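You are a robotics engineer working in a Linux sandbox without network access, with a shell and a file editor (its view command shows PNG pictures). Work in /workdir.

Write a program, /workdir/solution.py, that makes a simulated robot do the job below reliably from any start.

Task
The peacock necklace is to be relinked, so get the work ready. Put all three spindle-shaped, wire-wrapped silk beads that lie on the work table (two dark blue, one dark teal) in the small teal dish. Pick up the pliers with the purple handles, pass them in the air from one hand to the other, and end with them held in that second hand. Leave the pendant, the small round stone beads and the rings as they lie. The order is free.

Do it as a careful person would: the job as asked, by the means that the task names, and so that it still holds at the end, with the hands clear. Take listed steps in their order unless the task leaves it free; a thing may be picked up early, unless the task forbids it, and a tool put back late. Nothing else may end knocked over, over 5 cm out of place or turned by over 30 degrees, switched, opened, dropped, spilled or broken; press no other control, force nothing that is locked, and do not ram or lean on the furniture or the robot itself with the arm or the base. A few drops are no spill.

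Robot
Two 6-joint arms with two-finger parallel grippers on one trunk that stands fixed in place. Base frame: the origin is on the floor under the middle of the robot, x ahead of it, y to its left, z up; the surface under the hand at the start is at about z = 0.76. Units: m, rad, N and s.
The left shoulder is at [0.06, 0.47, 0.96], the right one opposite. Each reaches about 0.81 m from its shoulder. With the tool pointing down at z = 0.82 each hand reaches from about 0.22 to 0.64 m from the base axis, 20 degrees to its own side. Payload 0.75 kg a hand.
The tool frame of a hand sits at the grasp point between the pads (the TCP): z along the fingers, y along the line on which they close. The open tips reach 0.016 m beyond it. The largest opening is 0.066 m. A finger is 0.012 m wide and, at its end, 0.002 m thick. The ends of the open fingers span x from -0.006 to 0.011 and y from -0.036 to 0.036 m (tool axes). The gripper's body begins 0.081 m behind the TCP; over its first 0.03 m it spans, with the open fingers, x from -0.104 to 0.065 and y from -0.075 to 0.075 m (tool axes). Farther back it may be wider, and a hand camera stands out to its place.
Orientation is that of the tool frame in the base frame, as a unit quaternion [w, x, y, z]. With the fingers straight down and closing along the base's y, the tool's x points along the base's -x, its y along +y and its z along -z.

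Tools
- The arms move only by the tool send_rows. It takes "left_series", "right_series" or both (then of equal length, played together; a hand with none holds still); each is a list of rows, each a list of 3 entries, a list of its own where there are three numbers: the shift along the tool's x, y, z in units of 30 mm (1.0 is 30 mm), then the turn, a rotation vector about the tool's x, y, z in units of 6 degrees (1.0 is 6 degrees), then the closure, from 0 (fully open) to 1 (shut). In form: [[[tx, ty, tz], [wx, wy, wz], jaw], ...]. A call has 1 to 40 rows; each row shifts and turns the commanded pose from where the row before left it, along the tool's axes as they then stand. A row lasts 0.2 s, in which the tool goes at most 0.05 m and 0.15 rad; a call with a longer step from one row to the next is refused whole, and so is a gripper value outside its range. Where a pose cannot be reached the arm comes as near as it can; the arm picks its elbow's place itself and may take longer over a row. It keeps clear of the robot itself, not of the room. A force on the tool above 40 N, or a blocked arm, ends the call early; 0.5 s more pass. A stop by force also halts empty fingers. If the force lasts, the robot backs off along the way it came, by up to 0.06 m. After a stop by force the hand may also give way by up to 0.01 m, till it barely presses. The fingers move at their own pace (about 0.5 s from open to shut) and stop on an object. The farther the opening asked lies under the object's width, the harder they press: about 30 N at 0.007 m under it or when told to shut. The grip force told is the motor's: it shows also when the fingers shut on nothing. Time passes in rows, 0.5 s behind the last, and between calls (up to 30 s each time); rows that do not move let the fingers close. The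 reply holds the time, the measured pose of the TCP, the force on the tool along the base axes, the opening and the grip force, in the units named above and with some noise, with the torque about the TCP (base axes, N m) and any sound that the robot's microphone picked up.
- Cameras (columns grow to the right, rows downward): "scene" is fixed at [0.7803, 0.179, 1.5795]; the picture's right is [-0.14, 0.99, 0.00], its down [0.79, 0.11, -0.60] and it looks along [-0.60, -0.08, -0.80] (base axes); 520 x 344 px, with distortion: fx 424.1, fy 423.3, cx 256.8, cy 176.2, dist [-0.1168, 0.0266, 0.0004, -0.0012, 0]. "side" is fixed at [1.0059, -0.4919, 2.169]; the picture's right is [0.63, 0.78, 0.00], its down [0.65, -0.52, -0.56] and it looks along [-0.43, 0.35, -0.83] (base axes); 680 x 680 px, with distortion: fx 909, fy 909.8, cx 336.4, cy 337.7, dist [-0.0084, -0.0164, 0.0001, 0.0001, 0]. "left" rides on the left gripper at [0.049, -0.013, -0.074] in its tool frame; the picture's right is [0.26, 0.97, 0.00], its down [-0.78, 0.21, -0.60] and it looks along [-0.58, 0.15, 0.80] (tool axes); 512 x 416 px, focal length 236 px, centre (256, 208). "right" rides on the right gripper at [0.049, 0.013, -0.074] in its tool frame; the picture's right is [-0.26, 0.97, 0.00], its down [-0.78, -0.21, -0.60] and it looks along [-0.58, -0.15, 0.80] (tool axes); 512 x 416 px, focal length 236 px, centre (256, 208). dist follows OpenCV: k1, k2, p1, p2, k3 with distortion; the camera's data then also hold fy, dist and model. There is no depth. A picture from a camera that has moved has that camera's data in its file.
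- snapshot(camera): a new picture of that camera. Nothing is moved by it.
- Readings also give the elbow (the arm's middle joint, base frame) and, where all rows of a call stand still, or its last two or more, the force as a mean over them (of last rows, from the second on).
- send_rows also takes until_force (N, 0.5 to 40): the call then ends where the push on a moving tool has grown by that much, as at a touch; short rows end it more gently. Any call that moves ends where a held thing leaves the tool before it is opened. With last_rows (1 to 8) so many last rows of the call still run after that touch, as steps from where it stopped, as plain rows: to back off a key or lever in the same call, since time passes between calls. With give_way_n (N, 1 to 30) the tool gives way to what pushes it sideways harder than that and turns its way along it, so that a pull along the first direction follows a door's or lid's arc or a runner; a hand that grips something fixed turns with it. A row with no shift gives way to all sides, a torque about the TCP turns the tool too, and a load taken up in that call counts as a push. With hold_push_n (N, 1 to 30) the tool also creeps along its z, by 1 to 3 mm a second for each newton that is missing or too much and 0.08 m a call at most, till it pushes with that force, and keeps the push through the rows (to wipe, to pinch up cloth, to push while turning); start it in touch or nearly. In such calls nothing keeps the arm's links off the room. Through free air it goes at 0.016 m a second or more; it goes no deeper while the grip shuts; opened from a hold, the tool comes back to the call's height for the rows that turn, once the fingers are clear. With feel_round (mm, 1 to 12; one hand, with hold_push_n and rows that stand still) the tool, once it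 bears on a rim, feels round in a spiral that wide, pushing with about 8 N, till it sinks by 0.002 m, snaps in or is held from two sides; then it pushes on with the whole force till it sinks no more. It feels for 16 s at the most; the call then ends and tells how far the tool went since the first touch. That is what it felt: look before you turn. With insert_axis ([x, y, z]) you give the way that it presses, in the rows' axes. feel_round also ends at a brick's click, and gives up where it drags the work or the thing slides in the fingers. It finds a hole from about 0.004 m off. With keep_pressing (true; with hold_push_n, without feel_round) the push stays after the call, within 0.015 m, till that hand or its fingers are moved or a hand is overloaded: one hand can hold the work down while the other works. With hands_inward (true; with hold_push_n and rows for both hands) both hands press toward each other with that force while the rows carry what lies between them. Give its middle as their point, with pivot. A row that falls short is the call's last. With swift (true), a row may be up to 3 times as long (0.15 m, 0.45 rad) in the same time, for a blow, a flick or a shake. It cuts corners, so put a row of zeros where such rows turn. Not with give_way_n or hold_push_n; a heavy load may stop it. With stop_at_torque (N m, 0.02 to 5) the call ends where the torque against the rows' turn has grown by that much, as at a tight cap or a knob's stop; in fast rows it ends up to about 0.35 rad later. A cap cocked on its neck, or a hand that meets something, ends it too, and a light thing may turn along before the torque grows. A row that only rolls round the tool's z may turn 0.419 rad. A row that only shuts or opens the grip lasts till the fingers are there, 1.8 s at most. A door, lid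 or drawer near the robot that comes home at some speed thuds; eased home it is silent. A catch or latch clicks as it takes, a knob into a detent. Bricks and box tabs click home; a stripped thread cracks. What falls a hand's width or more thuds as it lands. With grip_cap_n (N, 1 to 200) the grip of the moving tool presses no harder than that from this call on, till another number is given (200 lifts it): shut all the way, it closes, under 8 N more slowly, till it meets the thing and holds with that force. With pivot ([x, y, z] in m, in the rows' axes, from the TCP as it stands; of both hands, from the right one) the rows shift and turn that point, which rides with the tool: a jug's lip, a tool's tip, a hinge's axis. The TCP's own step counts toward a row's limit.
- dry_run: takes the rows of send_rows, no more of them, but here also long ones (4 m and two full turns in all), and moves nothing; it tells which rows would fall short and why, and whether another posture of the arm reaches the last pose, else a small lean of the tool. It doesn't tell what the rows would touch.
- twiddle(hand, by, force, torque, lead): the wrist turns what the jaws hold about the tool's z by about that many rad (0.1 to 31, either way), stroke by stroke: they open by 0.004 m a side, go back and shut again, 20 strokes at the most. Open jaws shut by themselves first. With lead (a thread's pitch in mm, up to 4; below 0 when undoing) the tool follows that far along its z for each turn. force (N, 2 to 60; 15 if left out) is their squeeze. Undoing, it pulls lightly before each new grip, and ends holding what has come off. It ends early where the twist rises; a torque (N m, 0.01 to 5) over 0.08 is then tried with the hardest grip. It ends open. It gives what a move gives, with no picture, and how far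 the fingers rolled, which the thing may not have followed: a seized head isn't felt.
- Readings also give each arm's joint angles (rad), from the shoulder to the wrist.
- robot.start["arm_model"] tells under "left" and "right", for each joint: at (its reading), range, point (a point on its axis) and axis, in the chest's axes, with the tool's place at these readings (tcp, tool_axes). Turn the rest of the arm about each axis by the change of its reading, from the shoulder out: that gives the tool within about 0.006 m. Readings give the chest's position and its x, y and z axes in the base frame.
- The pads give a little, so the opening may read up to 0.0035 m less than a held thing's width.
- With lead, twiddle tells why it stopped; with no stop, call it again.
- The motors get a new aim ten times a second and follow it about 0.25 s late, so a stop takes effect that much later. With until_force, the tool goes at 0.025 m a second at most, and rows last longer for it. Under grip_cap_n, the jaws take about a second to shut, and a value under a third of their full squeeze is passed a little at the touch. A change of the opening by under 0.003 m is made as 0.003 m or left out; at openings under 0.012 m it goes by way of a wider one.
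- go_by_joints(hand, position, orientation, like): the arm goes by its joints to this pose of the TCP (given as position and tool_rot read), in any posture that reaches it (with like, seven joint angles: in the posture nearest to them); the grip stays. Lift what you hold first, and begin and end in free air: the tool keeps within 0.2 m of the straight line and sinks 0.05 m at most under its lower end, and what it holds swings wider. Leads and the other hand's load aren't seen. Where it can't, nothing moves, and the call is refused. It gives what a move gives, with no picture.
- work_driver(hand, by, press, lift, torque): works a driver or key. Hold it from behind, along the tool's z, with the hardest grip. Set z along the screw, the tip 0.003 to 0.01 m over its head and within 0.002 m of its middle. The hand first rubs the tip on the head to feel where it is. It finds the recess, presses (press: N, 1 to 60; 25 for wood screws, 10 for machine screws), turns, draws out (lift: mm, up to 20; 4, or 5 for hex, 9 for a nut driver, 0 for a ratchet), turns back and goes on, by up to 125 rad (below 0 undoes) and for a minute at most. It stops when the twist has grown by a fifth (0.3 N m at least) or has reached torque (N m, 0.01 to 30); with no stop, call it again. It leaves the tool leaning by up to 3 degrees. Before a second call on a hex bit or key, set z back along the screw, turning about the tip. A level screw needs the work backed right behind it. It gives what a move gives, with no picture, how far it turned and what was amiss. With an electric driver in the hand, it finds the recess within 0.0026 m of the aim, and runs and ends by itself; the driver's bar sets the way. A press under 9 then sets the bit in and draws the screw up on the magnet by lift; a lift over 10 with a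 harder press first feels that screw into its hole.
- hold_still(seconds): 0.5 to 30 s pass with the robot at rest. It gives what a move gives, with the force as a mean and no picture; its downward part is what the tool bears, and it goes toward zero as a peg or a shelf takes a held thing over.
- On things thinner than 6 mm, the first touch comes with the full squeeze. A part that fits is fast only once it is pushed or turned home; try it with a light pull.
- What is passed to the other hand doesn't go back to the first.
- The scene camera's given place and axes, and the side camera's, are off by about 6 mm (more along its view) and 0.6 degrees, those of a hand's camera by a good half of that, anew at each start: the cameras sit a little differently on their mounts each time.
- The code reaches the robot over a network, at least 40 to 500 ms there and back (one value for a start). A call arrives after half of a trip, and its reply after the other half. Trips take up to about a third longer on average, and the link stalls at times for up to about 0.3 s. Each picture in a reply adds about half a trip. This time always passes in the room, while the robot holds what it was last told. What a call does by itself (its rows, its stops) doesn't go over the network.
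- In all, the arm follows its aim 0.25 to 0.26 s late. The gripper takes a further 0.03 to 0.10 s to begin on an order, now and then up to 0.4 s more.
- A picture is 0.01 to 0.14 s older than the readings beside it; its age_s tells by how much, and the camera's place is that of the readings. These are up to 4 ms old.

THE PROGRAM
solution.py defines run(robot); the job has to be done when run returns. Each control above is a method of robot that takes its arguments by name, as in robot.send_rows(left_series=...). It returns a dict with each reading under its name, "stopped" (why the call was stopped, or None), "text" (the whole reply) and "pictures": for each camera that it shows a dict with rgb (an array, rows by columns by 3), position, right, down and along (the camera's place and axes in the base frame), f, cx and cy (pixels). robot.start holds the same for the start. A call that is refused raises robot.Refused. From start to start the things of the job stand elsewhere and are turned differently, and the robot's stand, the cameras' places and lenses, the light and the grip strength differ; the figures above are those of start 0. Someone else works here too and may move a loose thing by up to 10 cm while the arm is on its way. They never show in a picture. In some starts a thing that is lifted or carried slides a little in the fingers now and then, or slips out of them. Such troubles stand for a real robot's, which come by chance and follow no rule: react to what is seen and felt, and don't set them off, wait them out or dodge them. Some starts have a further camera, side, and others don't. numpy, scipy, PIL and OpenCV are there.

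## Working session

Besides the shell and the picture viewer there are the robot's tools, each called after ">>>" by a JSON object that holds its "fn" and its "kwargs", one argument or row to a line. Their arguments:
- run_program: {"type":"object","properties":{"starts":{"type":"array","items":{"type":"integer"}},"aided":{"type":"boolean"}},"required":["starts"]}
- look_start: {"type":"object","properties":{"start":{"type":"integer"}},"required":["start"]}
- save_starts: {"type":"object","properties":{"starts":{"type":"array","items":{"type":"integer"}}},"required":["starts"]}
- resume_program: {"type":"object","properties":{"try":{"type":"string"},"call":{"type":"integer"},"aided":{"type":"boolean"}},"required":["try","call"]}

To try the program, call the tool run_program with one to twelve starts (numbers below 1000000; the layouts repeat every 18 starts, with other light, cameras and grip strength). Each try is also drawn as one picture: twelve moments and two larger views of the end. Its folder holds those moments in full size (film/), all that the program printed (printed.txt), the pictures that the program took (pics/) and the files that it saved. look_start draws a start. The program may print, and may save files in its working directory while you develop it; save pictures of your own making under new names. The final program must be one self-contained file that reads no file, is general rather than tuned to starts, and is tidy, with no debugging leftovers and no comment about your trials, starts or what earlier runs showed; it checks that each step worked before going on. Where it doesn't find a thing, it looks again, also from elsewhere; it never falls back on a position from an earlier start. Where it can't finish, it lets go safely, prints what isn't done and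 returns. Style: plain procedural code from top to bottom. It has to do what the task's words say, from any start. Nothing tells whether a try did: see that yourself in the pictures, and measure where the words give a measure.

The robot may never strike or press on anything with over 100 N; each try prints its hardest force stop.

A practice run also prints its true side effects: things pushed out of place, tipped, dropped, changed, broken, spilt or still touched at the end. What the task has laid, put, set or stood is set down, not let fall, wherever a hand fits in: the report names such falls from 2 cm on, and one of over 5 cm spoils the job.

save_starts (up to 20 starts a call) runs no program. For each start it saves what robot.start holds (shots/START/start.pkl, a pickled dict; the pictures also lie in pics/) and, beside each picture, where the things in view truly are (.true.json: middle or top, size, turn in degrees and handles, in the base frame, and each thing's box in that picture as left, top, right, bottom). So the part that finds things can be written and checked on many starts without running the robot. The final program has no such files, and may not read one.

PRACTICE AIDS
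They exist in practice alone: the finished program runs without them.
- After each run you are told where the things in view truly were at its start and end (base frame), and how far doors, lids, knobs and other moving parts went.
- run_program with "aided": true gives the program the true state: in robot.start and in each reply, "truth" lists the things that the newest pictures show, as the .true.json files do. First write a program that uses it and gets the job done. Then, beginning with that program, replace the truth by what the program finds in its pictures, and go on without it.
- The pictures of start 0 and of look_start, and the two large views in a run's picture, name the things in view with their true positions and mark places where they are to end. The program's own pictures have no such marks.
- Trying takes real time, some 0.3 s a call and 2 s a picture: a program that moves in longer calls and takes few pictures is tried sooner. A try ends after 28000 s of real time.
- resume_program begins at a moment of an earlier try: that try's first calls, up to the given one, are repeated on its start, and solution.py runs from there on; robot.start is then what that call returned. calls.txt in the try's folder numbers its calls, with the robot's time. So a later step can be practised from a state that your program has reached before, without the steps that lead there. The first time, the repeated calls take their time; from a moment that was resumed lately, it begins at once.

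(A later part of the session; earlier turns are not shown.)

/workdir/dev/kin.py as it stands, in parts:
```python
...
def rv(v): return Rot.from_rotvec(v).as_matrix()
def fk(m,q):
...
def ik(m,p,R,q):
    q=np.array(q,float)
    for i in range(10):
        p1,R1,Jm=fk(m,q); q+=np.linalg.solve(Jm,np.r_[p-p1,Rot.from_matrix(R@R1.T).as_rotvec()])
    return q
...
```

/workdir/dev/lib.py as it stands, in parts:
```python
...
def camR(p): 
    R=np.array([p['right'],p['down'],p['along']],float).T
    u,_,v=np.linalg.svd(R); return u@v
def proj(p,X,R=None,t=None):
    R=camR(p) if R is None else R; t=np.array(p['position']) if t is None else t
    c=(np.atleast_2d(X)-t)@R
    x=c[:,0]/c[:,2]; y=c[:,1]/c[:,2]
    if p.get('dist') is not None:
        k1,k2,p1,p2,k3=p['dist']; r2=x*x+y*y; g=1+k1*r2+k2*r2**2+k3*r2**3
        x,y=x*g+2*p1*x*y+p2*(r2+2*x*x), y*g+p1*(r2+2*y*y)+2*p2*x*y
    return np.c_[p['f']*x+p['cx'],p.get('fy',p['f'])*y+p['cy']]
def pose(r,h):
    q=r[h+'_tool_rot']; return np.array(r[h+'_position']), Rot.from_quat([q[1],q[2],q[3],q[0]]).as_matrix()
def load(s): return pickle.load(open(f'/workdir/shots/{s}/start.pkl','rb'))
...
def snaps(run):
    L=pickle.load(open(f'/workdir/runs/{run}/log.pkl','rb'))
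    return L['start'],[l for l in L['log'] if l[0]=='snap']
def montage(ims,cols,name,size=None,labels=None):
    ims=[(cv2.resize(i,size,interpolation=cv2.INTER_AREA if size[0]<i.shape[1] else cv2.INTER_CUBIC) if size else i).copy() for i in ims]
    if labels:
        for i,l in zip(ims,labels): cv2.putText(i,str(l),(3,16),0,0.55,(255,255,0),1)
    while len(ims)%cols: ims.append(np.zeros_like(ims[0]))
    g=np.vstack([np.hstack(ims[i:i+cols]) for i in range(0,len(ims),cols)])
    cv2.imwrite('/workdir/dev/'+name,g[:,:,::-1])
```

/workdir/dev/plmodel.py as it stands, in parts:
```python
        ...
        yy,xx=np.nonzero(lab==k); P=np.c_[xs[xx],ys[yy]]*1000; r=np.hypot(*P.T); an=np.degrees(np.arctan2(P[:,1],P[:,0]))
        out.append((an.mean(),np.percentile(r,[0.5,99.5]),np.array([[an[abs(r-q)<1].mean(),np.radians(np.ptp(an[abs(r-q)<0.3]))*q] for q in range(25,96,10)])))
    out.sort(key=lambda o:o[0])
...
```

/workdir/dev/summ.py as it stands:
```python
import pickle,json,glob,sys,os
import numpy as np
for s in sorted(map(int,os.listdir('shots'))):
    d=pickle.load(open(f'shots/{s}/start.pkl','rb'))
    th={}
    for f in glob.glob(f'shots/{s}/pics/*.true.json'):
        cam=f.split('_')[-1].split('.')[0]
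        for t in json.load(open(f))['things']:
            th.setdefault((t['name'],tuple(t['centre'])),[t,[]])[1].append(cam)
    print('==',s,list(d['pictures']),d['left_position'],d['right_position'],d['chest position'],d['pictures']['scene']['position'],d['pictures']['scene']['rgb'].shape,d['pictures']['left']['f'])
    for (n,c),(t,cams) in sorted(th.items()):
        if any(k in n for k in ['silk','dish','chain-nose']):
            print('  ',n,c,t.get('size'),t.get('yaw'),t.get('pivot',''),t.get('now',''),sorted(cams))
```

View /workdir/dev/v.png

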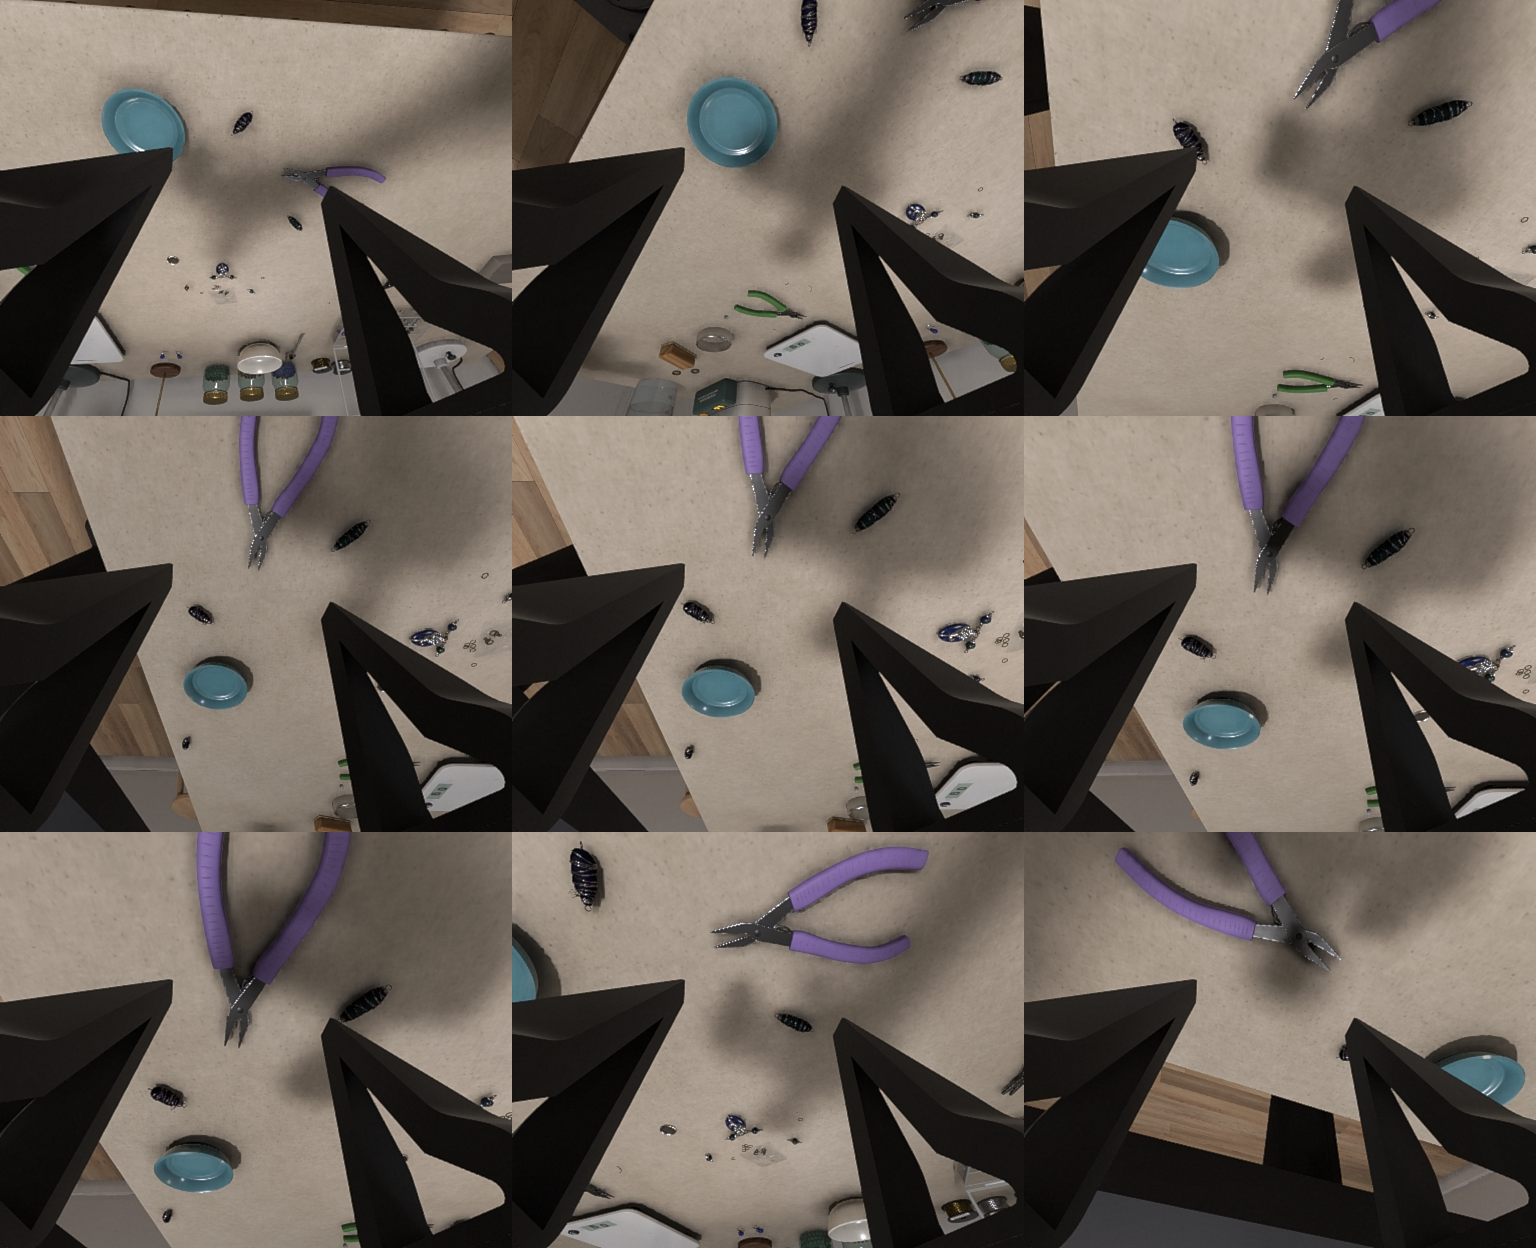

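```bash
cd /workdir/dev; sed -i 's/np.radians(np.ptp(an\[abs(r-q)<0.3\]))\*q\] for q in range(25,96,10)/(abs(r-q)<1).sum()\/32] for q in range(28,99,10)/' plmodel.py; python3 plmodel.py 2>&1 | grep -v -i warn
```

```text
4 [ 23.1 105.5] [ 27.8 106.5] half [22.4 23.6 23.4 22.8 21.8 20.4 18.1 14.9] mid [3.9 4.4 3.  2.2 1.4 0.7 0.4 0.5] w [11.9 14.9 14.1 14.  13.7 14.1 13.9 14.1]
8 [ 24.9 109.6] [ 26.3 105.8] half [24.  24.1 23.6 22.9 21.9 20.5 18.1 15.7] mid [ 0.4  0.7  0.4  0.3 -0.2 -0.7 -0.8 -1.2] w [15.  16.8 16.2 15.6 15.4 15.5 16.4 18.6]
9 [ 26.6 111.3] [ 29. 111.] half [22.5 23.7 22.9 22.5 21.7 20.4 18.4 15.2] mid [ 2.3  2.8  2.2  1.6  1.1  0.6  0.1 -0.1] w [ 8.  14.5 14.2 13.9 13.6 13.7 14.2 16.1]
16 [ 23.8 110.3] [ 28.4 111. ] half [24.5 22.8 22.8 22.4 21.6 20.6 18.7 15.8] mid [ 5.3  4.1  2.9  2.   1.4  0.4 -0.   0.1] w [10.1 14.7 14.2 13.5 13.  13.7 13.5 14.6]
17 [ 17.6 106.2] [ 22.4 106.7] half [26.6 24.9 24.1 23.4 22.3 20.6 18.  14.9] mid [5.1 3.5 2.3 1.7 1.1 0.4 0.2 0.4] w [14.4 14.7 13.9 13.5 13.  13.  13.  13. ]
14 [ 25.9 110.1] [ 27.7 109.4] half [25.3 23.2 22.9 22.4 21.6 20.3 18.1 15.3] mid [ 4.4  2.2  1.3  0.6  0.2 -0.4 -0.7 -0.6] w [12.2 14.8 14.1 13.5 13.2 13.  13.4 14.3]
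```

View /workdir/dev/v.png

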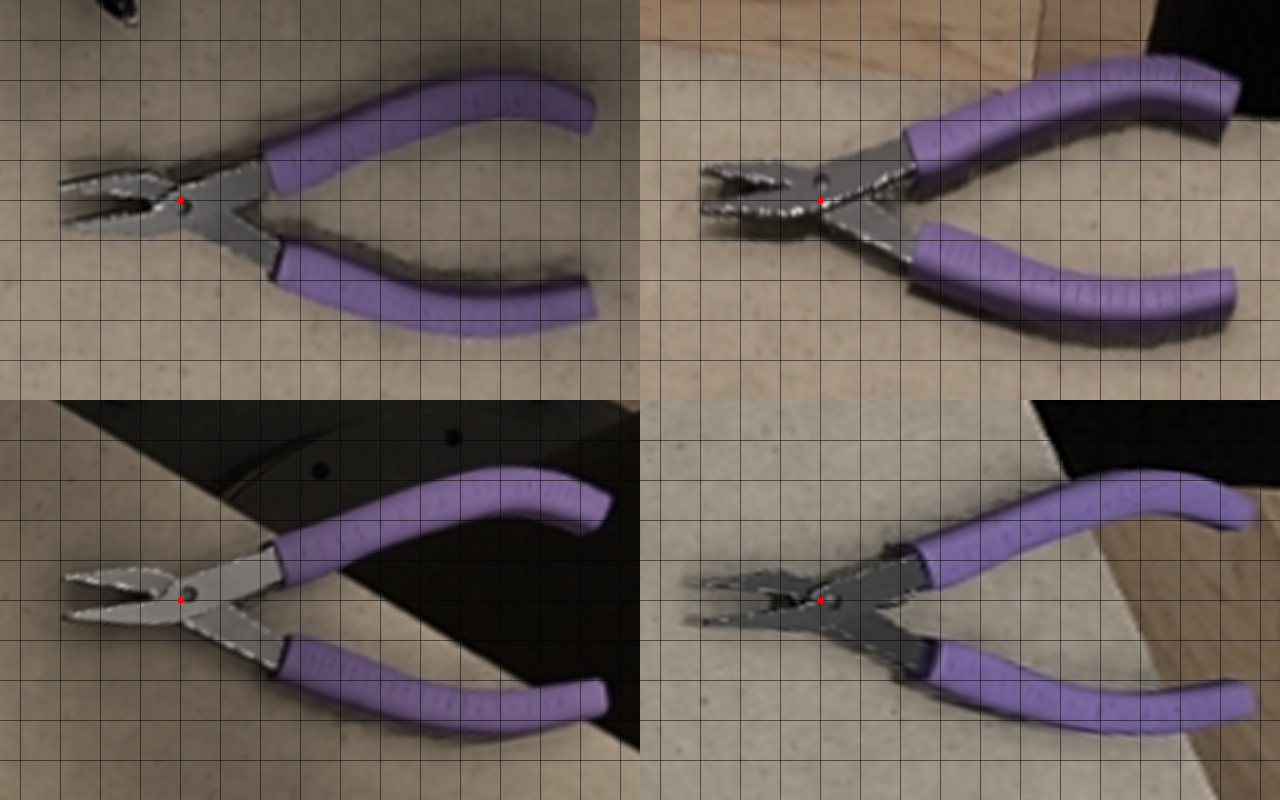

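>>> {"fn": "save_starts", "kwargs": {
  "starts": [100,101,102,103,104,105,106,107,108,109,110,111,112,113,114,115,116,117,5000,777777]
}}

```text
shots/100: start.pkl, pics/000_scene.true.json, pics/000_right.true.json, pics/000_left.true.json, pics/000_side.true.json
shots/101: start.pkl, pics/000_scene.true.json, pics/000_right.true.json, pics/000_left.true.json, pics/000_side.true.json
shots/102: start.pkl, pics/000_scene.true.json, pics/000_right.true.json, pics/000_left.true.json, pics/000_side.true.json
shots/103: start.pkl, pics/000_scene.true.json, pics/000_right.true.json, pics/000_left.true.json, pics/000_side.true.json
shots/104: start.pkl, pics/000_scene.true.json, pics/000_right.true.json, pics/000_left.true.json, pics/000_side.true.json
shots/105: start.pkl, pics/000_scene.true.json, pics/000_right.true.json, pics/000_left.true.json, pics/000_side.true.json
shots/106: start.pkl, pics/000_scene.true.json, pics/000_right.true.json, pics/000_left.true.json, pics/000_side.true.json
shots/107: start.pkl, pics/000_scene.true.json, pics/000_right.true.json, pics/000_left.true.json, pics/000_side.true.json
shots/108: start.pkl, pics/000_scene.true.json, pics/000_right.true.json, pics/000_left.true.json, pics/000_side.true.json
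shots/109: start.pkl, pics/000_scene.true.json, pics/000_right.true.json, pics/000_left.true.json, pics/000_side.true.json
shots/110: start.pkl, pics/000_scene.true.json, pics/000_right.true.json, pics/000_left.true.json, pics/000_side.true.json
shots/111: start.pkl, pics/000_scene.true.json, pics/000_right.true.json, pics/000_left.true.json, pics/000_side.true.json
shots/112: start.pkl, pics/000_scene.true.json, pics/000_right.true.json, pics/000_left.true.json, pics/000_side.true.json
shots/113: start.pkl, pics/000_scene.true.json, pics/000_right.true.json, pics/000_left.true.json, pics/000_side.true.json
shots/114: start.pkl, pics/000_scene.true.json, pics/000_right.true.json, pics/000_left.true.json, pics/000_side.true.json
shots/115: start.pkl, pics/000_scene.true.json, pics/000_right.true.json, pics/000_left.true.json, pics/000_side.true.json
shots/116: start.pkl, pics/000_scene.true.json, pics/000_right.true.json, pics/000_left.true.json, pics/000_side.true.json
shots/117: start.pkl, pics/000_scene.true.json, pics/000_right.true.json, pics/000_left.true.json, pics/000_side.true.json
shots/5000: start.pkl, pics/000_scene.true.json, pics/000_right.true.json, pics/000_left.true.json, pics/000_side.true.json
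shots/777777: start.pkl, pics/000_scene.true.json, pics/000_right.true.json, pics/000_left.true.json, pics/000_side.true.json
```

```bash
cd /workdir; python3 dev/summ.py | awk '/^== (100|101|108|109|5000|777777) /{c=7} c&&c--' | cut -c1-150; python3 dev/summ.py | grep '^==' | cut -c1-45 | grep -v side; cd dev; cat > col.py <<'E'
from lib import *
import os
def rays(p,uv):
    K=np.array([[p['f'],0,p['cx']],[0,p.get('fy',p['f']),p['cy']],[0,0,1]])
    xy=cv2.undistortPoints(np.array(uv,float).reshape(-1,1,2)+0.5,K,np.array(p.get('dist',np.zeros(5)),float)).reshape(-1,2)
    return np.c_[xy,np.ones(len(xy))]@camR(p).T
def tablecol(p):
    gx,gy=np.meshgrid(np.arange(0.32,0.62,0.01),np.arange(-0.4,0.4,0.01))
    uv=proj(p,np.c_[gx.ravel(),gy.ravel(),np.full(gx.size,0.76)]).astype(int); H,W=p['rgb'].shape[:2]
    uv=uv[(uv[:,0]>=0)&(uv[:,0]<W)&(uv[:,1]>=0)&(uv[:,1]<H)]
    c=p['rgb'][uv[:,1],uv[:,0]].astype(float); c=c[c.sum(1)>np.percentile(c.sum(1),60)]
    return np.median(c,0)
if __name__=='__main__':
  A=[];ims=[]
  for s in sorted(map(int,os.listdir('../shots'))):
    d=load(s)
    for cam,p in d['pictures'].items():
        t=tablecol(p); A.append([t[1],np.log(t[0]/t[1]),np.log(t[2]/t[1])])
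        if (s,cam) in [(9,'side'),(16,'scene'),(8,'scene'),(3,'left'),(104,'scene'),(17,'scene')]:
            f=cv2.GaussianBlur(p['rgb'].astype(np.float32),(0,0),0.7)/t+0.06
            a=np.log(f[...,0]/f[...,1]); b=np.log(f[...,2]/f[...,1])
            im=np.zeros((400,500,3),np.uint8)
            for k in range(-10,6): im[:,int(330+k*30)]=90 if k==0 else 30
            for k in range(-4,9): im[int(270-k*30)]=90 if k==0 else 30
            o=np.argsort(f.sum(2).ravel())
            im[np.clip(270-b*300,0,399).astype(int).ravel()[o],np.clip(330+a*300,0,499).astype(int).ravel()[o]]=np.clip(p['rgb'].reshape(-1,3)[o]*1.3+25,0,255)
            ims.append(im)
  print(np.percentile(A,[0,5,50,95,100],axis=0)); montage(ims,3,'v.png')
E
python3 col.py
```

```text
== 100 ['scene', 'right', 'left', 'side'] [0.3708, 0.1934, 1.015] [0.2728, -0.0985, 1.0633] [-0.0001, 0.0, 0.9601] [ 0.5926 -0.34    1.4979] (344, 520
   chain-nose pliers (0.3, 0.232, 0.764) [0.138, 0.022, 0.009] 7.0   ['left', 'right', 'scene', 'side']
   chain-nose pliers handle (0.288, 0.266, 0.764) None None [0.338, 0.241, 0.764] -0.0 ['left', 'right', 'scene', 'side']
   findings dish (0.453, 0.033, 0.77) [0.08, 0.078, 0.02] -1.0   ['left', 'right', 'scene', 'side']
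   wire-wrapped silk bead (0.369, -0.141, 0.765) [0.036, 0.011, 0.01] 76.0   ['left', 'right', 'scene', 'side']
   wire-wrapped silk bead (0.398, -0.048, 0.765) [0.035, 0.012, 0.011] 95.0   ['left', 'right', 'scene', 'side']
   wire-wrapped silk bead (0.437, 0.231, 0.765) [0.038, 0.011, 0.01] -50.0   ['left', 'right', 'scene', 'side']
== 101 ['scene', 'right', 'left', 'side'] [0.3259, 0.1379, 0.9934] [0.3219, -0.1479, 1.0278] [-0.0001, -0.0001, 0.9601] [ 0.7086 -0.3392  1.4068] (344
   chain-nose pliers (0.393, 0.195, 0.764) [0.138, 0.022, 0.009] -105.0   ['left', 'right', 'scene', 'side']
   chain-nose pliers handle (0.429, 0.194, 0.764) None None [0.387, 0.157, 0.764] -0.0 ['left', 'right', 'scene', 'side']
   findings dish (0.475, 0.006, 0.77) [0.08, 0.078, 0.02] 101.0   ['left', 'right', 'scene', 'side']
   wire-wrapped silk bead (0.282, -0.086, 0.765) [0.036, 0.011, 0.01] -44.0   ['left', 'right', 'scene', 'side']
   wire-wrapped silk bead (0.418, -0.104, 0.765) [0.035, 0.012, 0.011] -64.0   ['left', 'right', 'scene', 'side']
   wire-wrapped silk bead (0.483, 0.139, 0.765) [0.038, 0.011, 0.01] 62.0   ['left', 'right', 'scene', 'side']
== 108 ['scene', 'right', 'left', 'side'] [0.2721, 0.1026, 1.0828] [0.3849, -0.1623, 0.9649] [-0.0, -0.0001, 0.96] [-0.0916 -0.3738  1.4489] (344, 520
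   chain-nose pliers (0.283, 0.348, 0.764) [0.138, 0.022, 0.009] 112.0   ['left', 'right', 'scene', 'side']
   chain-nose pliers handle (0.254, 0.327, 0.764) None None [0.265, 0.382, 0.764] -0.0 ['left', 'right', 'scene', 'side']
   findings dish (0.462, -0.042, 0.77) [0.08, 0.078, 0.02] 66.0   ['left', 'right', 'scene', 'side']
   wire-wrapped silk bead (0.287, 0.07, 0.765) [0.035, 0.012, 0.011] -69.0   ['left', 'right', 'scene', 'side']
   wire-wrapped silk bead (0.338, -0.079, 0.765) [0.036, 0.011, 0.01] -100.0   ['left', 'right', 'scene', 'side']
   wire-wrapped silk bead (0.406, 0.102, 0.765) [0.038, 0.011, 0.01] 113.0   ['left', 'right', 'scene', 'side']
== 109 ['scene', 'right', 'left', 'side'] [0.37, 0.1963, 1.0311] [0.3449, -0.0782, 1.0088] [-0.0001, 0.0001, 0.9601] [ 0.8715 -0.6997  1.5712] (344, 5
   chain-nose pliers (0.375, 0.297, 0.764) [0.138, 0.022, 0.009] 6.0   ['left', 'right', 'scene', 'side']
   chain-nose pliers handle (0.363, 0.332, 0.764) None None [0.413, 0.306, 0.764] -0.0 ['left', 'right', 'scene', 'side']
   findings dish (0.515, 0.055, 0.77) [0.08, 0.078, 0.02] 12.0   ['left', 'right', 'scene', 'side']
   wire-wrapped silk bead (0.355, 0.08, 0.765) [0.035, 0.012, 0.011] -118.0   ['left', 'right', 'scene', 'side']
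   wire-wrapped silk bead (0.373, 0.164, 0.765) [0.038, 0.011, 0.01] 20.0   ['left', 'right', 'scene', 'side']
   wire-wrapped silk bead (0.391, -0.16, 0.765) [0.036, 0.011, 0.01] 89.0   ['left', 'right', 'scene', 'side']
== 5000 ['scene', 'right', 'left', 'side'] [0.3788, 0.1766, 1.0007] [0.3772, -0.1791, 1.0048] [-0.0001, 0.0001, 0.96] [ 0.8849 -0.0366  1.3473] (344, 
   chain-nose pliers (0.39, 0.171, 0.764) [0.138, 0.022, 0.009] -173.0   ['left', 'right', 'scene', 'side']
   chain-nose pliers handle (0.402, 0.137, 0.764) None None [0.352, 0.162, 0.764] -0.0 ['left', 'right', 'scene', 'side']
   findings dish (0.443, -0.045, 0.77) [0.08, 0.078, 0.02] 61.0   ['left', 'right', 'scene', 'side']
   wire-wrapped silk bead (0.316, 0.036, 0.765) [0.035, 0.012, 0.011] -18.0   ['left', 'right', 'scene', 'side']
   wire-wrapped silk bead (0.376, -0.154, 0.765) [0.036, 0.011, 0.01] 77.0   ['left', 'right', 'scene', 'side']
   wire-wrapped silk bead (0.478, 0.061, 0.765) [0.038, 0.011, 0.01] 125.0   ['left', 'right', 'scene', 'side']
== 777777 ['scene', 'right', 'left', 'side'] [0.376, 0.1833, 0.9874] [0.3287, -0.1324, 1.009] [0.0001, -0.0, 0.9602] [0.8306 0.2859 1.5014] (344, 520,
   chain-nose pliers (0.376, 0.265, 0.764) [0.138, 0.022, 0.009] -40.0   ['left', 'right', 'scene', 'side']
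   chain-nose pliers handle (0.392, 0.298, 0.764) None None [0.408, 0.244, 0.764] -0.0 ['left', 'right', 'scene', 'side']
   findings dish (0.522, -0.008, 0.77) [0.08, 0.078, 0.02] 136.0   ['left', 'right', 'scene', 'side']
   wire-wrapped silk bead (0.322, -0.08, 0.765) [0.036, 0.011, 0.01] -142.0   ['left', 'right', 'scene', 'side']
   wire-wrapped silk bead (0.412, 0.042, 0.765) [0.035, 0.012, 0.011] -12.0   ['left', 'right', 'scene', 'side']
   wire-wrapped silk bead (0.504, 0.17, 0.765) [0.038, 0.011, 0.01] 30.0   ['left', 'right', 'scene', 'side']
[[111.       0.0488  -0.1883]
 [123.55     0.0688  -0.1614]
 [141.       0.1054  -0.1282]
 [160.45     0.1423  -0.098 ]
 [185.       0.1954  -0.0864]]
```

View /workdir/dev/v.png

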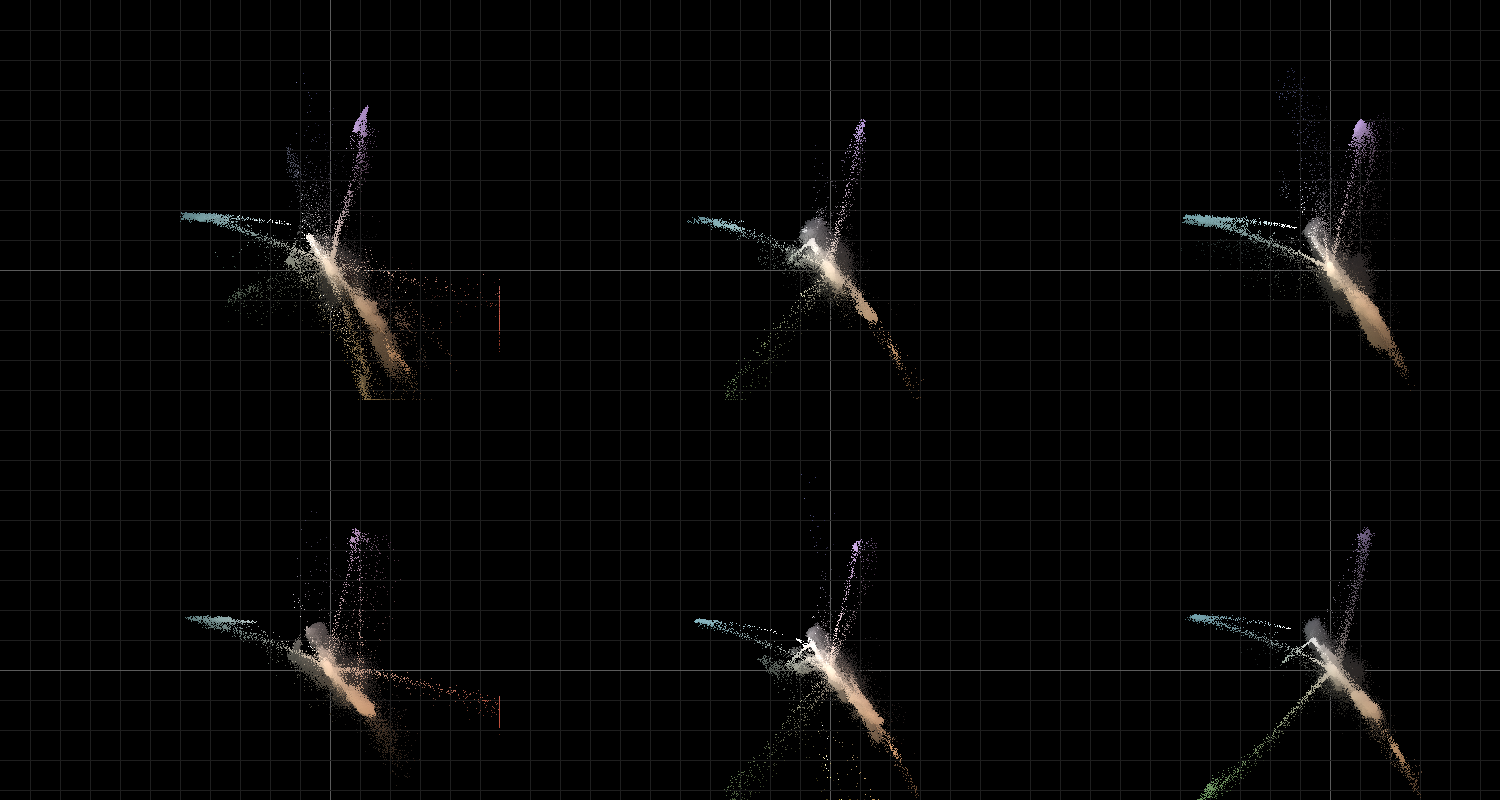

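```bash
cd /workdir/dev; cat > err1.py <<'E'
from lib import *
from kin import *
from col import rays,tablecol
from scipy import ndimage as ndi
import sys
def feats(p,t):
    f=cv2.GaussianBlur(p['rgb'].astype(np.float32),(0,0),0.7)/t
    v=f.mean(2); f=f+0.06
    a=np.log(f[...,0]/f[...,1]); b=np.log(f[...,2]/f[...,1])
    return v,(a+b>0.3)&(a>0),(a<-0.22)&(b>0.05)
def contour(m,v,minarea):
    cs,_=cv2.findContours(m.astype(np.uint8),cv2.RETR_EXTERNAL,cv2.CHAIN_APPROX_NONE)
    cs=[c[:,0] for c in cs if cv2.contourArea(c)>minarea]
    if not cs: return np.zeros((0,2))
    c=np.vstack(cs); H,W=m.shape
    fin=ndi.binary_dilation(ndi.binary_opening(v<0.2,iterations=3),iterations=6)
    return c[(c[:,0]>1)&(c[:,0]<W-2)&(c[:,1]>1)&(c[:,1]<H-2)&~fin[c[:,1],c[:,0]]][::3]
HA=np.array([(24.5,14.2),(35,17.5),(45,21),(55,24.5),(65,27),(75,28.2),(85,28.0),(95,26.3),(105,24.3)])/1000
HB=np.array([(24.5,-9),(35,-13.5),(45,-18),(55,-22),(65,-25.3),(75,-27.3),(85,-27.5),(95,-25),(105,-21.5)])/1000
xs=np.linspace(0.0285,0.1015,40)
CL=np.r_[np.c_[xs,np.interp(xs,*HA.T),0*xs],np.c_[xs,np.interp(xs,*HB.T),0*xs]]
RAD=np.tile(np.linspace(0.0058,0.0049,40),2)
def obs(run,h):
    st,sn=snaps(run); t=tablecol(st['pictures'][h]); out=[]
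    T={}
    def upd(tr):
        for x in tr: T[(x['name'],tuple(x.get('size',[])))]=x
    upd(st['truth'])
    for s in sn:
        upd(s[3])
        if s[1]!=h: continue
        p=s[2]; v,pu,te=feats(p,t); R=camR(p)
        bg=cv2.morphologyEx(v,cv2.MORPH_CLOSE,np.ones((41,41)))
        m=ndi.binary_opening(ndi.binary_fill_holes(ndi.binary_closing((v<0.42*bg)|(v<0.2))))
        lab,n=ndi.label(m); cen=np.array(ndi.center_of_mass(m,lab,range(1,n+1)))[:,::-1]; ar=np.bincount(lab.ravel())[1:]
        B=[]
        for x in T.values():
            if 'silk' in x['name']:
                c=(x['centre']-p['position'])@R
                if c[2]<0.03: continue
                uv=proj(p,x['centre'])[0]; exp=240e-6*p['f']**2*np.linalg.norm(c)/c[2]**3
                d=np.linalg.norm(cen-uv,axis=1)+1000*((ar<0.5*exp)|(ar>1.6*exp)); k=d.argmin()
                yy,xx=np.nonzero(lab==k+1)
                if d[k]<40 and xx.min()>2 and yy.min()>2 and xx.max()<509: B.append((np.array(x['centre']),cen[k]+0.5))
        dish=[x for x in T.values() if 'dish' in x['name']][0]['centre']
        pl=[x for x in T.values() if x['name']=='chain-nose pliers'][0]; hd=[x for x in T.values() if x['name']=='chain-nose pliers handle'][0]
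        cl=CL@rv([0,0,np.radians(pl['yaw']+165)]).T+[*hd['pivot'][:2],0.7645]
        dc=contour(te,v,300); pc=contour(pu,v,150)
        def cr(c):
            r=np.c_[(c+0.5-[256,208])/p['f'],np.ones(len(c))]; return r/np.linalg.norm(r,axis=1)[:,None]
        out.append(dict(p=p,B=B,dish=np.array(dish),cl=cl,dr=cr(dc),pr=cr(pc),r=s[4]))
    return st,out
def resid(o,R,t):
    r=[]
    for X,uv in o['B']: r.append((proj(o['p'],X,R,t)[0]-uv))
    if len(o['dr']):
        d=o['dr']@R.T; e=[]
        for z,rad in ((0.779,0.039),(0.761,0.027)):
            s=(z-t[2])/d[:,2]; e.append((np.linalg.norm(t[:2]+d[:,:2]*s[:,None]-o['dish'][:2],axis=1)-rad)/s*236+0.5)
        r.append(np.min(e,0)*0.4)
    if len(o['pr']):
        d=o['pr']@R.T; c=o['cl']-t; s=d@c.T
        r.append((((np.sqrt(np.maximum((c*c).sum(1)-s*s,0))-RAD)/np.linalg.norm(c,axis=1)).min(1)*236+0.5)*0.2)
    return np.concatenate(r) if r else np.zeros(0)
if __name__=='__main__':
  for run in ['003_start7','003_start11','003_start1','003_start3']:
    for h in ('left','right'):
        st,O=obs(run,h); m=st['arm_model'][h]
        p0,R0=pose(st,h); pc=st['pictures'][h]; Mt=R0.T@(pc['position']-p0); MR=R0.T@camR(pc)
        for o in O:
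            Rt=camR(o['p'])@MR.T; pt=o['p']['position']-Rt@Mt
            o['q']=ik(m,pt,Rt,np.array(o['r'][h+'_joint angles'])[J]); o['pt']=pt;o['Rt']=Rt
        def cam(o,x,e=0):
            p,R,_=fk(m,o['q']+x[:6]+e); return R@rv(x[6:9])@MR,p+R@(Mt+x[9:12])
        def res(x): return np.concatenate([resid(o,*cam(o,x)) for o in O]+[x[:6]/0.05,x[6:9]/0.005,x[9:12]/0.004])
        f=least_squares(res,np.zeros(12),loss='soft_l1',x_scale=0.01); f=least_squares(res,f.x,loss='cauchy',f_scale=2,x_scale=0.01)
        x=f.x
        eb=np.array([np.linalg.norm(proj(o['p'],X,*cam(o,x))[0]-uv) for o in O for X,uv in o['B']])
        print(run,h,'joint deg',np.degrees(x[:6]).round(1),'mount',np.degrees(x[6:9]).round(1),(x[9:]*1000).round(1),'bead px',np.percentile(eb,[25,50,75,90]).round(1),len(eb))
        print('   tcp err',[((fk(m,o['q']+x[:6])[0]-o['pt'])*1000).round(0).tolist() for o in O[0:10:3]])
        if run=='003_start7':
          for o in O:
            g=least_squares(lambda e: np.r_[resid(o,*cam(o,x,e)),e/0.02],np.zeros(6),loss='soft_l1',x_scale=0.01)
            p,R,_=fk(m,o['q']+x[:6]+g.x); p1,R1,_=fk(m,o['q']+x[:6])
            print('      ',len(o['B']),len(o['dr']),len(o['pr']),np.degrees(g.x).round(1),((p-p1)*1000).round(1),np.degrees(Rot.from_matrix(R@R1.T).as_rotvec()).round(1),np.median(abs(g.fun)).round(2))
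E
python3 err1.py
```

```text
003_start7 left joint deg [ 0.5  0.9 -1.7 -2.4  2.6 -0.4] mount [-0.1 -0.1 -0. ] [2.4 1.2 5. ] bead px [0.7 1.2 1.8 2. ] 27
   tcp err [[3.0, 4.0, 3.0], [2.0, 4.0, 1.0], [1.0, 4.0, 0.0], [2.0, 3.0, 1.0]]
       2 55 117 [-24.1  32.1  -8.5  31.6  -6.5 -48.1] [  92.9   29.1 -169.9] [-29.4  19.  -10.4] 1.12
       1 45 85 [-0.   0.3 -0.1 -0.   0.   0.3] [ 0.6 -0.5 -1.6] [0.2 0.1 0.3] 0.08
       2 81 42 [-0.4 -0.2  0.2  0.4 -0.1  0.1] [1.3 1.8 0.7] [-0.4  0.2  0.6] 0.33
       2 72 87 [-21.5   2.    5.2  31.9   1.4 -22.1] [ 42.5  70.8 -17.7] [-24.9  21.9   5.6] 1.26
       1 85 0 [ 0.4  0.4 -0.2 -0.5 -0.2  0.8] [-0.7 -1.9 -2.6] [ 0.3 -0.4  0.3] 0.11
       3 98 35 [-0.2 -0.7  0.6  0.1 -0.4 -0. ] [1.  1.4 3.4] [-0.4 -0.1  0.2] 0.47
       2 87 0 [ 0.1  0.2 -0.1  0.  -0.1 -0.1] [-0.2 -0.8 -2. ] [ 0.   0.  -0.2] 0.14
       0 46 0 [ 0.1  0.8 -0.2  0.1 -0.6  0.1] [ 0.1 -2.3 -6. ] [-0.1  0.  -0. ] 0.25
       1 63 36 [-0.8 -0.4  0.7  1.  -0.3 -2.6] [0.5 3.7 0.3] [-0.8  0.7 -1.5] 0.46
       1 66 103 [-0.2 -0.2  0.3  0.3 -0.1 -0.3] [0.2 1.2 0.5] [-0.2  0.2  0.1] 0.16
       3 50 129 [ 0.   0.2 -0.1  0.2 -0.1 -0.1] [-0.1 -0.9 -1.4] [-0.1  0.2 -0.1] 0.17
       2 57 92 [-0.1  0.2 -0.1  0.2  0.1 -0.3] [ 0.3 -0.1 -0.8] [-0.1  0.2 -0.1] 0.22
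       2 56 134 [-0.   0.2 -0.2  0.3  0.  -0.3] [ 0.2 -0.7 -1. ] [-0.2  0.2 -0.1] 0.21
       3 62 192 [-0.   0.1 -0.1  0.1  0.  -0.2] [ 0.2 -0.2 -0.5] [-0.1  0.1 -0.1] 0.23
       2 25 187 [ 0.2  0.3 -0.5 -0.2  0.4  0.6] [-0.  -1.4  0.2] [0.3 0.  0.3] 0.18
       0 72 151 [-0.1 -0.1  0.1 -0.2 -0.4  0.9] [1.3 0.6 0.2] [-0.1 -0.4  0.9] 0.32
003_start7 right joint deg [ 0.4  0.5 -0.3 -0.2 -0.7  2.8] mount [-0.1  0.2  0. ] [-0.9  4.7 -1.1] bead px [1.1 1.6 1.8 2.8] 16
   tcp err [[2.0, 4.0, -2.0], [-0.0, 5.0, -3.0], [-1.0, 5.0, -3.0], [-0.0, 4.0, -3.0]]
       1 25 0 [-0.1 -0.4  0.1  0.1  0.3 -0.2] [-1.1 -1.4  2.3] [0.1 0.  0.1] 0.16
       2 42 0 [ 0.2  0.2 -0.2 -0.   0.   0.6] [-0.5  1.6 -0.3] [-0.  -0.  -0.4] 0.14
       2 55 0 [ 0.1  0.2 -0.3 -0.   0.3  0.6] [-0.3  0.8  0.2] [-0.1  0.1 -0.5] 0.21
       1 19 0 [ 0.1 -0.1  0.1  0.   0.2 -0. ] [-1.1  0.   0.8] [-0.1  0.1  0.1] 0.05
       1 81 68 [  9.2  11.3 -21.8 -15.5  16.2  -0.1] [-19.6  35.4  11.9] [-13.4  -9.5   7.4] 1.39
       2 70 0 [-0.1 -0.4  0.8  0.  -0.7  0.3] [ 0.2 -0.6 -0.1] [ 0.3 -0.1 -0.4] 0.14
       2 74 0 [ 0.2  0.3 -0.4 -0.2  0.3  0.6] [-0.5  0.9 -0.6] [-0.3 -0.1 -0.4] 0.12
       1 57 0 [-0.2  0.2  0.1  0.3 -0.4  0.2] [ 1.1 -0.  -2.6] [ 0.3  0.3 -0.5] 0.12
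       3 47 42 [-0.1 -0.6 -7.  -6.2  9.6 -6.2] [ 17.3 -13.2  41.3] [-5.8 -2.   7.7] 0.99
       1 0 0 [0.1 0.  0.  0.  0.  0. ] [-0.8  0.4 -0.3] [-0.   0.1  0.1] 0.01
003_start11 left joint deg [-0.7 -0.5  0.4  1.8  0.   0.7] mount [ 0.1 -0.2  0. ] [-4.  -1.   5.4] bead px [0.5 1.  1.4 2. ] 26
   tcp err [[-3.0, -0.0, 1.0], [-1.0, 1.0, 3.0], [-1.0, 1.0, 3.0], [-1.0, 1.0, 2.0]]
003_start11 right joint deg [ 0.   0.1 -0.4 -0.1  0.4  0. ] mount [-0.3 -0.1  0. ] [-3.1 -2.1  6.6] bead px [0.7 1.3 2.2 4.1] 14
   tcp err [[0.0, 0.0, 1.0], [0.0, 0.0, 1.0], [0.0, 0.0, 1.0], [1.0, 0.0, 1.0]]
003_start1 left joint deg [-0.3 -0.7  0.4  0.4  0.3  1.3] mount [ 0.2 -0.3 -0. ] [ 2.1 -1.6 -0.3] bead px [0.5 0.9 1.3 1.9] 17
   tcp err [[-2.0, 2.0, 2.0], [-1.0, 2.0, 4.0], [-0.0, 2.0, 4.0], [-0.0, 2.0, 4.0]]
003_start1 right joint deg [-0.1 -0.7  0.9  1.4 -1.7  4.7] mount [-0.2 -0.2  0. ] [-1.1  1.8  1. ] bead px [0.8 1.2 2.3 4.6] 12
   tcp err [[-1.0, 4.0, 0.0], [-1.0, 5.0, 2.0], [-1.0, 5.0, 3.0], [-1.0, 4.0, 2.0]]
003_start3 left joint deg [ 0.3  0.8 -1.1 -1.4  2.  -2.9] mount [0.8 0.4 0. ] [ 1.6 -1.  -2.9] bead px [0.7 0.9 1.3 1.6] 24
   tcp err [[0.0, 3.0, 0.0], [-0.0, 4.0, -1.0], [-0.0, 4.0, -2.0], [0.0, 3.0, -1.0]]
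003_start3 right joint deg [ 0.8  1.1 -1.  -2.5  0.4 -1. ] mount [-0.4  0.2 -0. ] [0.4 1.  1.2] bead px [0.9 1.2 1.3 1.8] 15
   tcp err [[5.0, -0.0, -2.0], [2.0, 1.0, -5.0], [2.0, 1.0, -5.0], [2.0, 1.0, -4.0]]
```

```bash
cd /workdir/dev; cat > tips.py <<'E'
from lib import *
from col import rays,tablecol
from scipy import ndimage as ndi
import os
ims=[]
for h in ('left','right'):
    D=[load(s) for s in sorted(map(int,os.listdir('../shots')))]
    G=[np.clip(d['pictures'][h]['rgb'].mean(2)/tablecol(d['pictures'][h]).mean(),0.2,0.45).astype(np.float32) for d in D]
    Mt=np.mean([pose(d,h)[1].T@(d['pictures'][h]['position']-pose(d,h)[0]) for d in D],0); MR=np.mean([pose(d,h)[1].T@camR(d['pictures'][h]) for d in D],0)
    p=dict(D[0]['pictures'][h]); print(h,Mt)
    for sy in (-1,1):
        c=proj(p,[0.006,sy*0.033,0.016],MR,Mt)[0]; cx,cy=c.astype(int)
        T=G[0][cy-20:cy+40,cx-30:cx+30]; off=[]
        for g in G:
            r=cv2.matchTemplate(g[cy-50:cy+70,cx-60:cx+60],T,cv2.TM_CCOEFF_NORMED); off.append(np.array(cv2.minMaxLoc(r)[3])-30)
        off=np.array(off,float); print(sy,c,'mean off',off.mean(0),'sd',off.std(0),'max',abs(off-off.mean(0)).max(0))
        off-=off.mean(0)
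        av=np.median([ndi.shift(d['pictures'][h]['rgb'].mean(2),-o[::-1],order=1) for d,o in zip(D,off)],0)
        sub=av[cy-30:cy+70,cx-50:cx+50]; big=cv2.resize(sub,None,fx=6,fy=6,interpolation=cv2.INTER_CUBIC)
        cs=max(cv2.findContours((big<65).astype(np.uint8),cv2.RETR_EXTERNAL,cv2.CHAIN_APPROX_NONE)[0],key=len)
        P=cv2.approxPolyDP(cs,5,True)[:,0]; im=np.repeat(np.clip((big/160).clip(0)**0.5*255,0,255).astype(np.uint8)[...,None],3,2).copy()
        for q in P:
            uv=(q+0.5)/6+[cx-50,cy-30]; d=MR@np.r_[(uv-[256,208])/p['f'],1]
            print('   ',uv.round(1),'z=16:',((Mt+d*(0.016-Mt[2])/d[2])*1000).round(1),'y=33:',((Mt+d*(sy*0.033-Mt[1])/d[1])*1000).round(1),'z=-4:',((Mt+d*(-0.004-Mt[2])/d[2])*1000).round(1))
            cv2.circle(im,tuple(map(int,q)),4,(255,0,0),-1)
        for x in (-0.006,0.006):
            q=(proj(p,[x,sy*0.033,0.016],MR,Mt)[0]-[cx-50,cy-30])*6; cv2.circle(im,tuple(map(int,q)),4,(0,255,0),-1)
        ims.append(im)
montage(ims,4,'v.png',(380,380))
E
python3 tips.py
```

```text
left [ 0.0487 -0.0123 -0.0754]
-1 [179.0341 144.2318] mean off [ 0.6053 -3.3158] sd [6.4218 5.7633] max [15.6053 15.6842]
    [177.8 139.8] z=16: [  7.7 -33.6  16. ] y=33: [  8.9 -33.   13.3] z=-4: [ 16.7 -29.   -4. ]
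    [172.6 139.1] z=16: [  7.5 -35.6  16. ] y=33: [ 12.1 -33.    5.7] z=-4: [ 16.5 -30.5  -4. ]
    [129.1 143.1] z=16: [  1.4 -52.4  16. ] y=33: [ 24.3 -33.  -28.2] z=-4: [ 11.7 -43.6  -4. ]
    [129.1 213.9] z=16: [-36.4 -54.3  16. ] y=33: [  6.8 -33.  -30.4] z=-4: [-17.8 -45.1  -4. ]
    [149.4 213.9] z=16: [-33.9 -44.7  16. ] y=33: [ -4.1 -33.  -17. ] z=-4: [-15.8 -37.6  -4. ]
    [177.2 161.4] z=16: [ -1.8 -33.2  16. ] y=33: [ -1.3 -33.   15.1] z=-4: [  9.2 -28.6  -4. ]
1 [329.9169 180.8274] mean off [-1.9737 -3.3947] sd [5.0393 4.7492] max [12.0263 10.6053]
    [334.6 178.2] z=16: [ 7.7 34.4 16. ] y=33: [ 9.  33.  13.2] z=-4: [16.7 24.2 -4. ]
    [324.9 197.4] z=16: [-2.8 34.6 16. ] y=33: [-1.  33.  12.8] z=-4: [ 8.5 24.3 -4. ]
    [335.2 249.9] z=16: [-33.8  55.1  16. ] y=33: [ -6.7  33.  -14. ] z=-4: [-15.7  40.4  -4. ]
    [372.6 249.9] z=16: [-28.5  75.2  16. ] y=33: [  8.7  33.  -28.1] z=-4: [-11.6  56.   -4. ]
    [369.8 242.8] z=16: [-23.9  70.7  16. ] y=33: [  9.1  33.  -25.5] z=-4: [-8.  52.5 -4. ]
    [378.9 249.9] z=16: [-27.6  78.6  16. ] y=33: [ 10.7  33.  -29.8] z=-4: [-10.9  58.7  -4. ]
    [378.9 201.9] z=16: [ 1.4 60.4 16. ] y=33: [ 19.2  33.  -18.5] z=-4: [11.7 44.5 -4. ]
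    [337.9 179.1] z=16: [ 7.7 36.  16. ] y=33: [10.3 33.  10.3] z=-4: [16.7 25.5 -4. ]
right [ 0.0476  0.0128 -0.0748]
-1 [179.8372 179.5469] mean off [-1.2632  3.6053] sd [5.4709 4.0945] max [15.2632  8.3947]
    [177.2 179.8] z=16: [  6.2 -34.1  16. ] y=33: [  7.2 -33.   13.8] z=-4: [ 15.3 -23.8  -4. ]
    [172.8 180.8] z=16: [  6.2 -36.3  16. ] y=33: [  9.  -33.    9.9] z=-4: [ 15.3 -25.5  -4. ]
    [129.1 204.9] z=16: [ -0.5 -62.4  16. ] y=33: [ 18.3 -33.  -19.5] z=-4: [ 10.1 -45.9  -4. ]
    [129.1 248.9] z=16: [-26.9 -79.4  16. ] y=33: [ 10.6 -33.  -29.7] z=-4: [-10.5 -59.1  -4. ]
    [136.4 248.9] z=16: [-28.  -75.5  16. ] y=33: [  8.4 -33.  -27.7] z=-4: [-11.3 -56.   -4. ]
    [141.1 244.6] z=16: [-25.6 -71.2  16. ] y=33: [  7.7 -33.  -25.3] z=-4: [ -9.5 -52.7  -4. ]
    [139.9 248.9] z=16: [-28.5 -73.6  16. ] y=33: [  7.3 -33.  -26.7] z=-4: [-11.7 -54.6  -4. ]
    [176.6 248.9] z=16: [-33.6 -54.1  16. ] y=33: [ -8.  -33.  -12.6] z=-4: [-15.7 -39.3  -4. ]
    [187.2 198.9] z=16: [ -4.4 -34.2  16. ] y=33: [ -3.  -33.   13.6] z=-4: [  7.1 -23.9  -4. ]
1 [332.1177 142.383 ] mean off [-3.4474  5.3947] sd [6.1802 4.8152] max [16.5526 10.6053]
    [332.4 141.2] z=16: [ 6.4 33.1 16. ] y=33: [ 6.7 33.  15.3] z=-4: [15.5 28.7 -4. ]
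    [333.6 163.9] z=16: [-3.7 32.9 16. ] y=33: [-3.8 33.  16.3] z=-4: [ 7.6 28.5 -4. ]
    [358.4 211.9] z=16: [-32.7  42.9  16. ] y=33: [ -6.3  33.  -13.8] z=-4: [-15.   36.3  -4. ]
    [381.9 211.9] z=16: [-35.6  53.9  16. ] y=33: [  6.7  33.  -30.2] z=-4: [-17.3  44.9  -4. ]
    [381.9 144.8] z=16: [-0.1 52.2 16. ] y=33: [ 23.1  33.  -28.2] z=-4: [10.4 43.5 -4. ]
    [335.6 140.6] z=16: [ 6.4 34.4 16. ] y=33: [ 9.  33.  10.2] z=-4: [15.5 29.6 -4. ]
```

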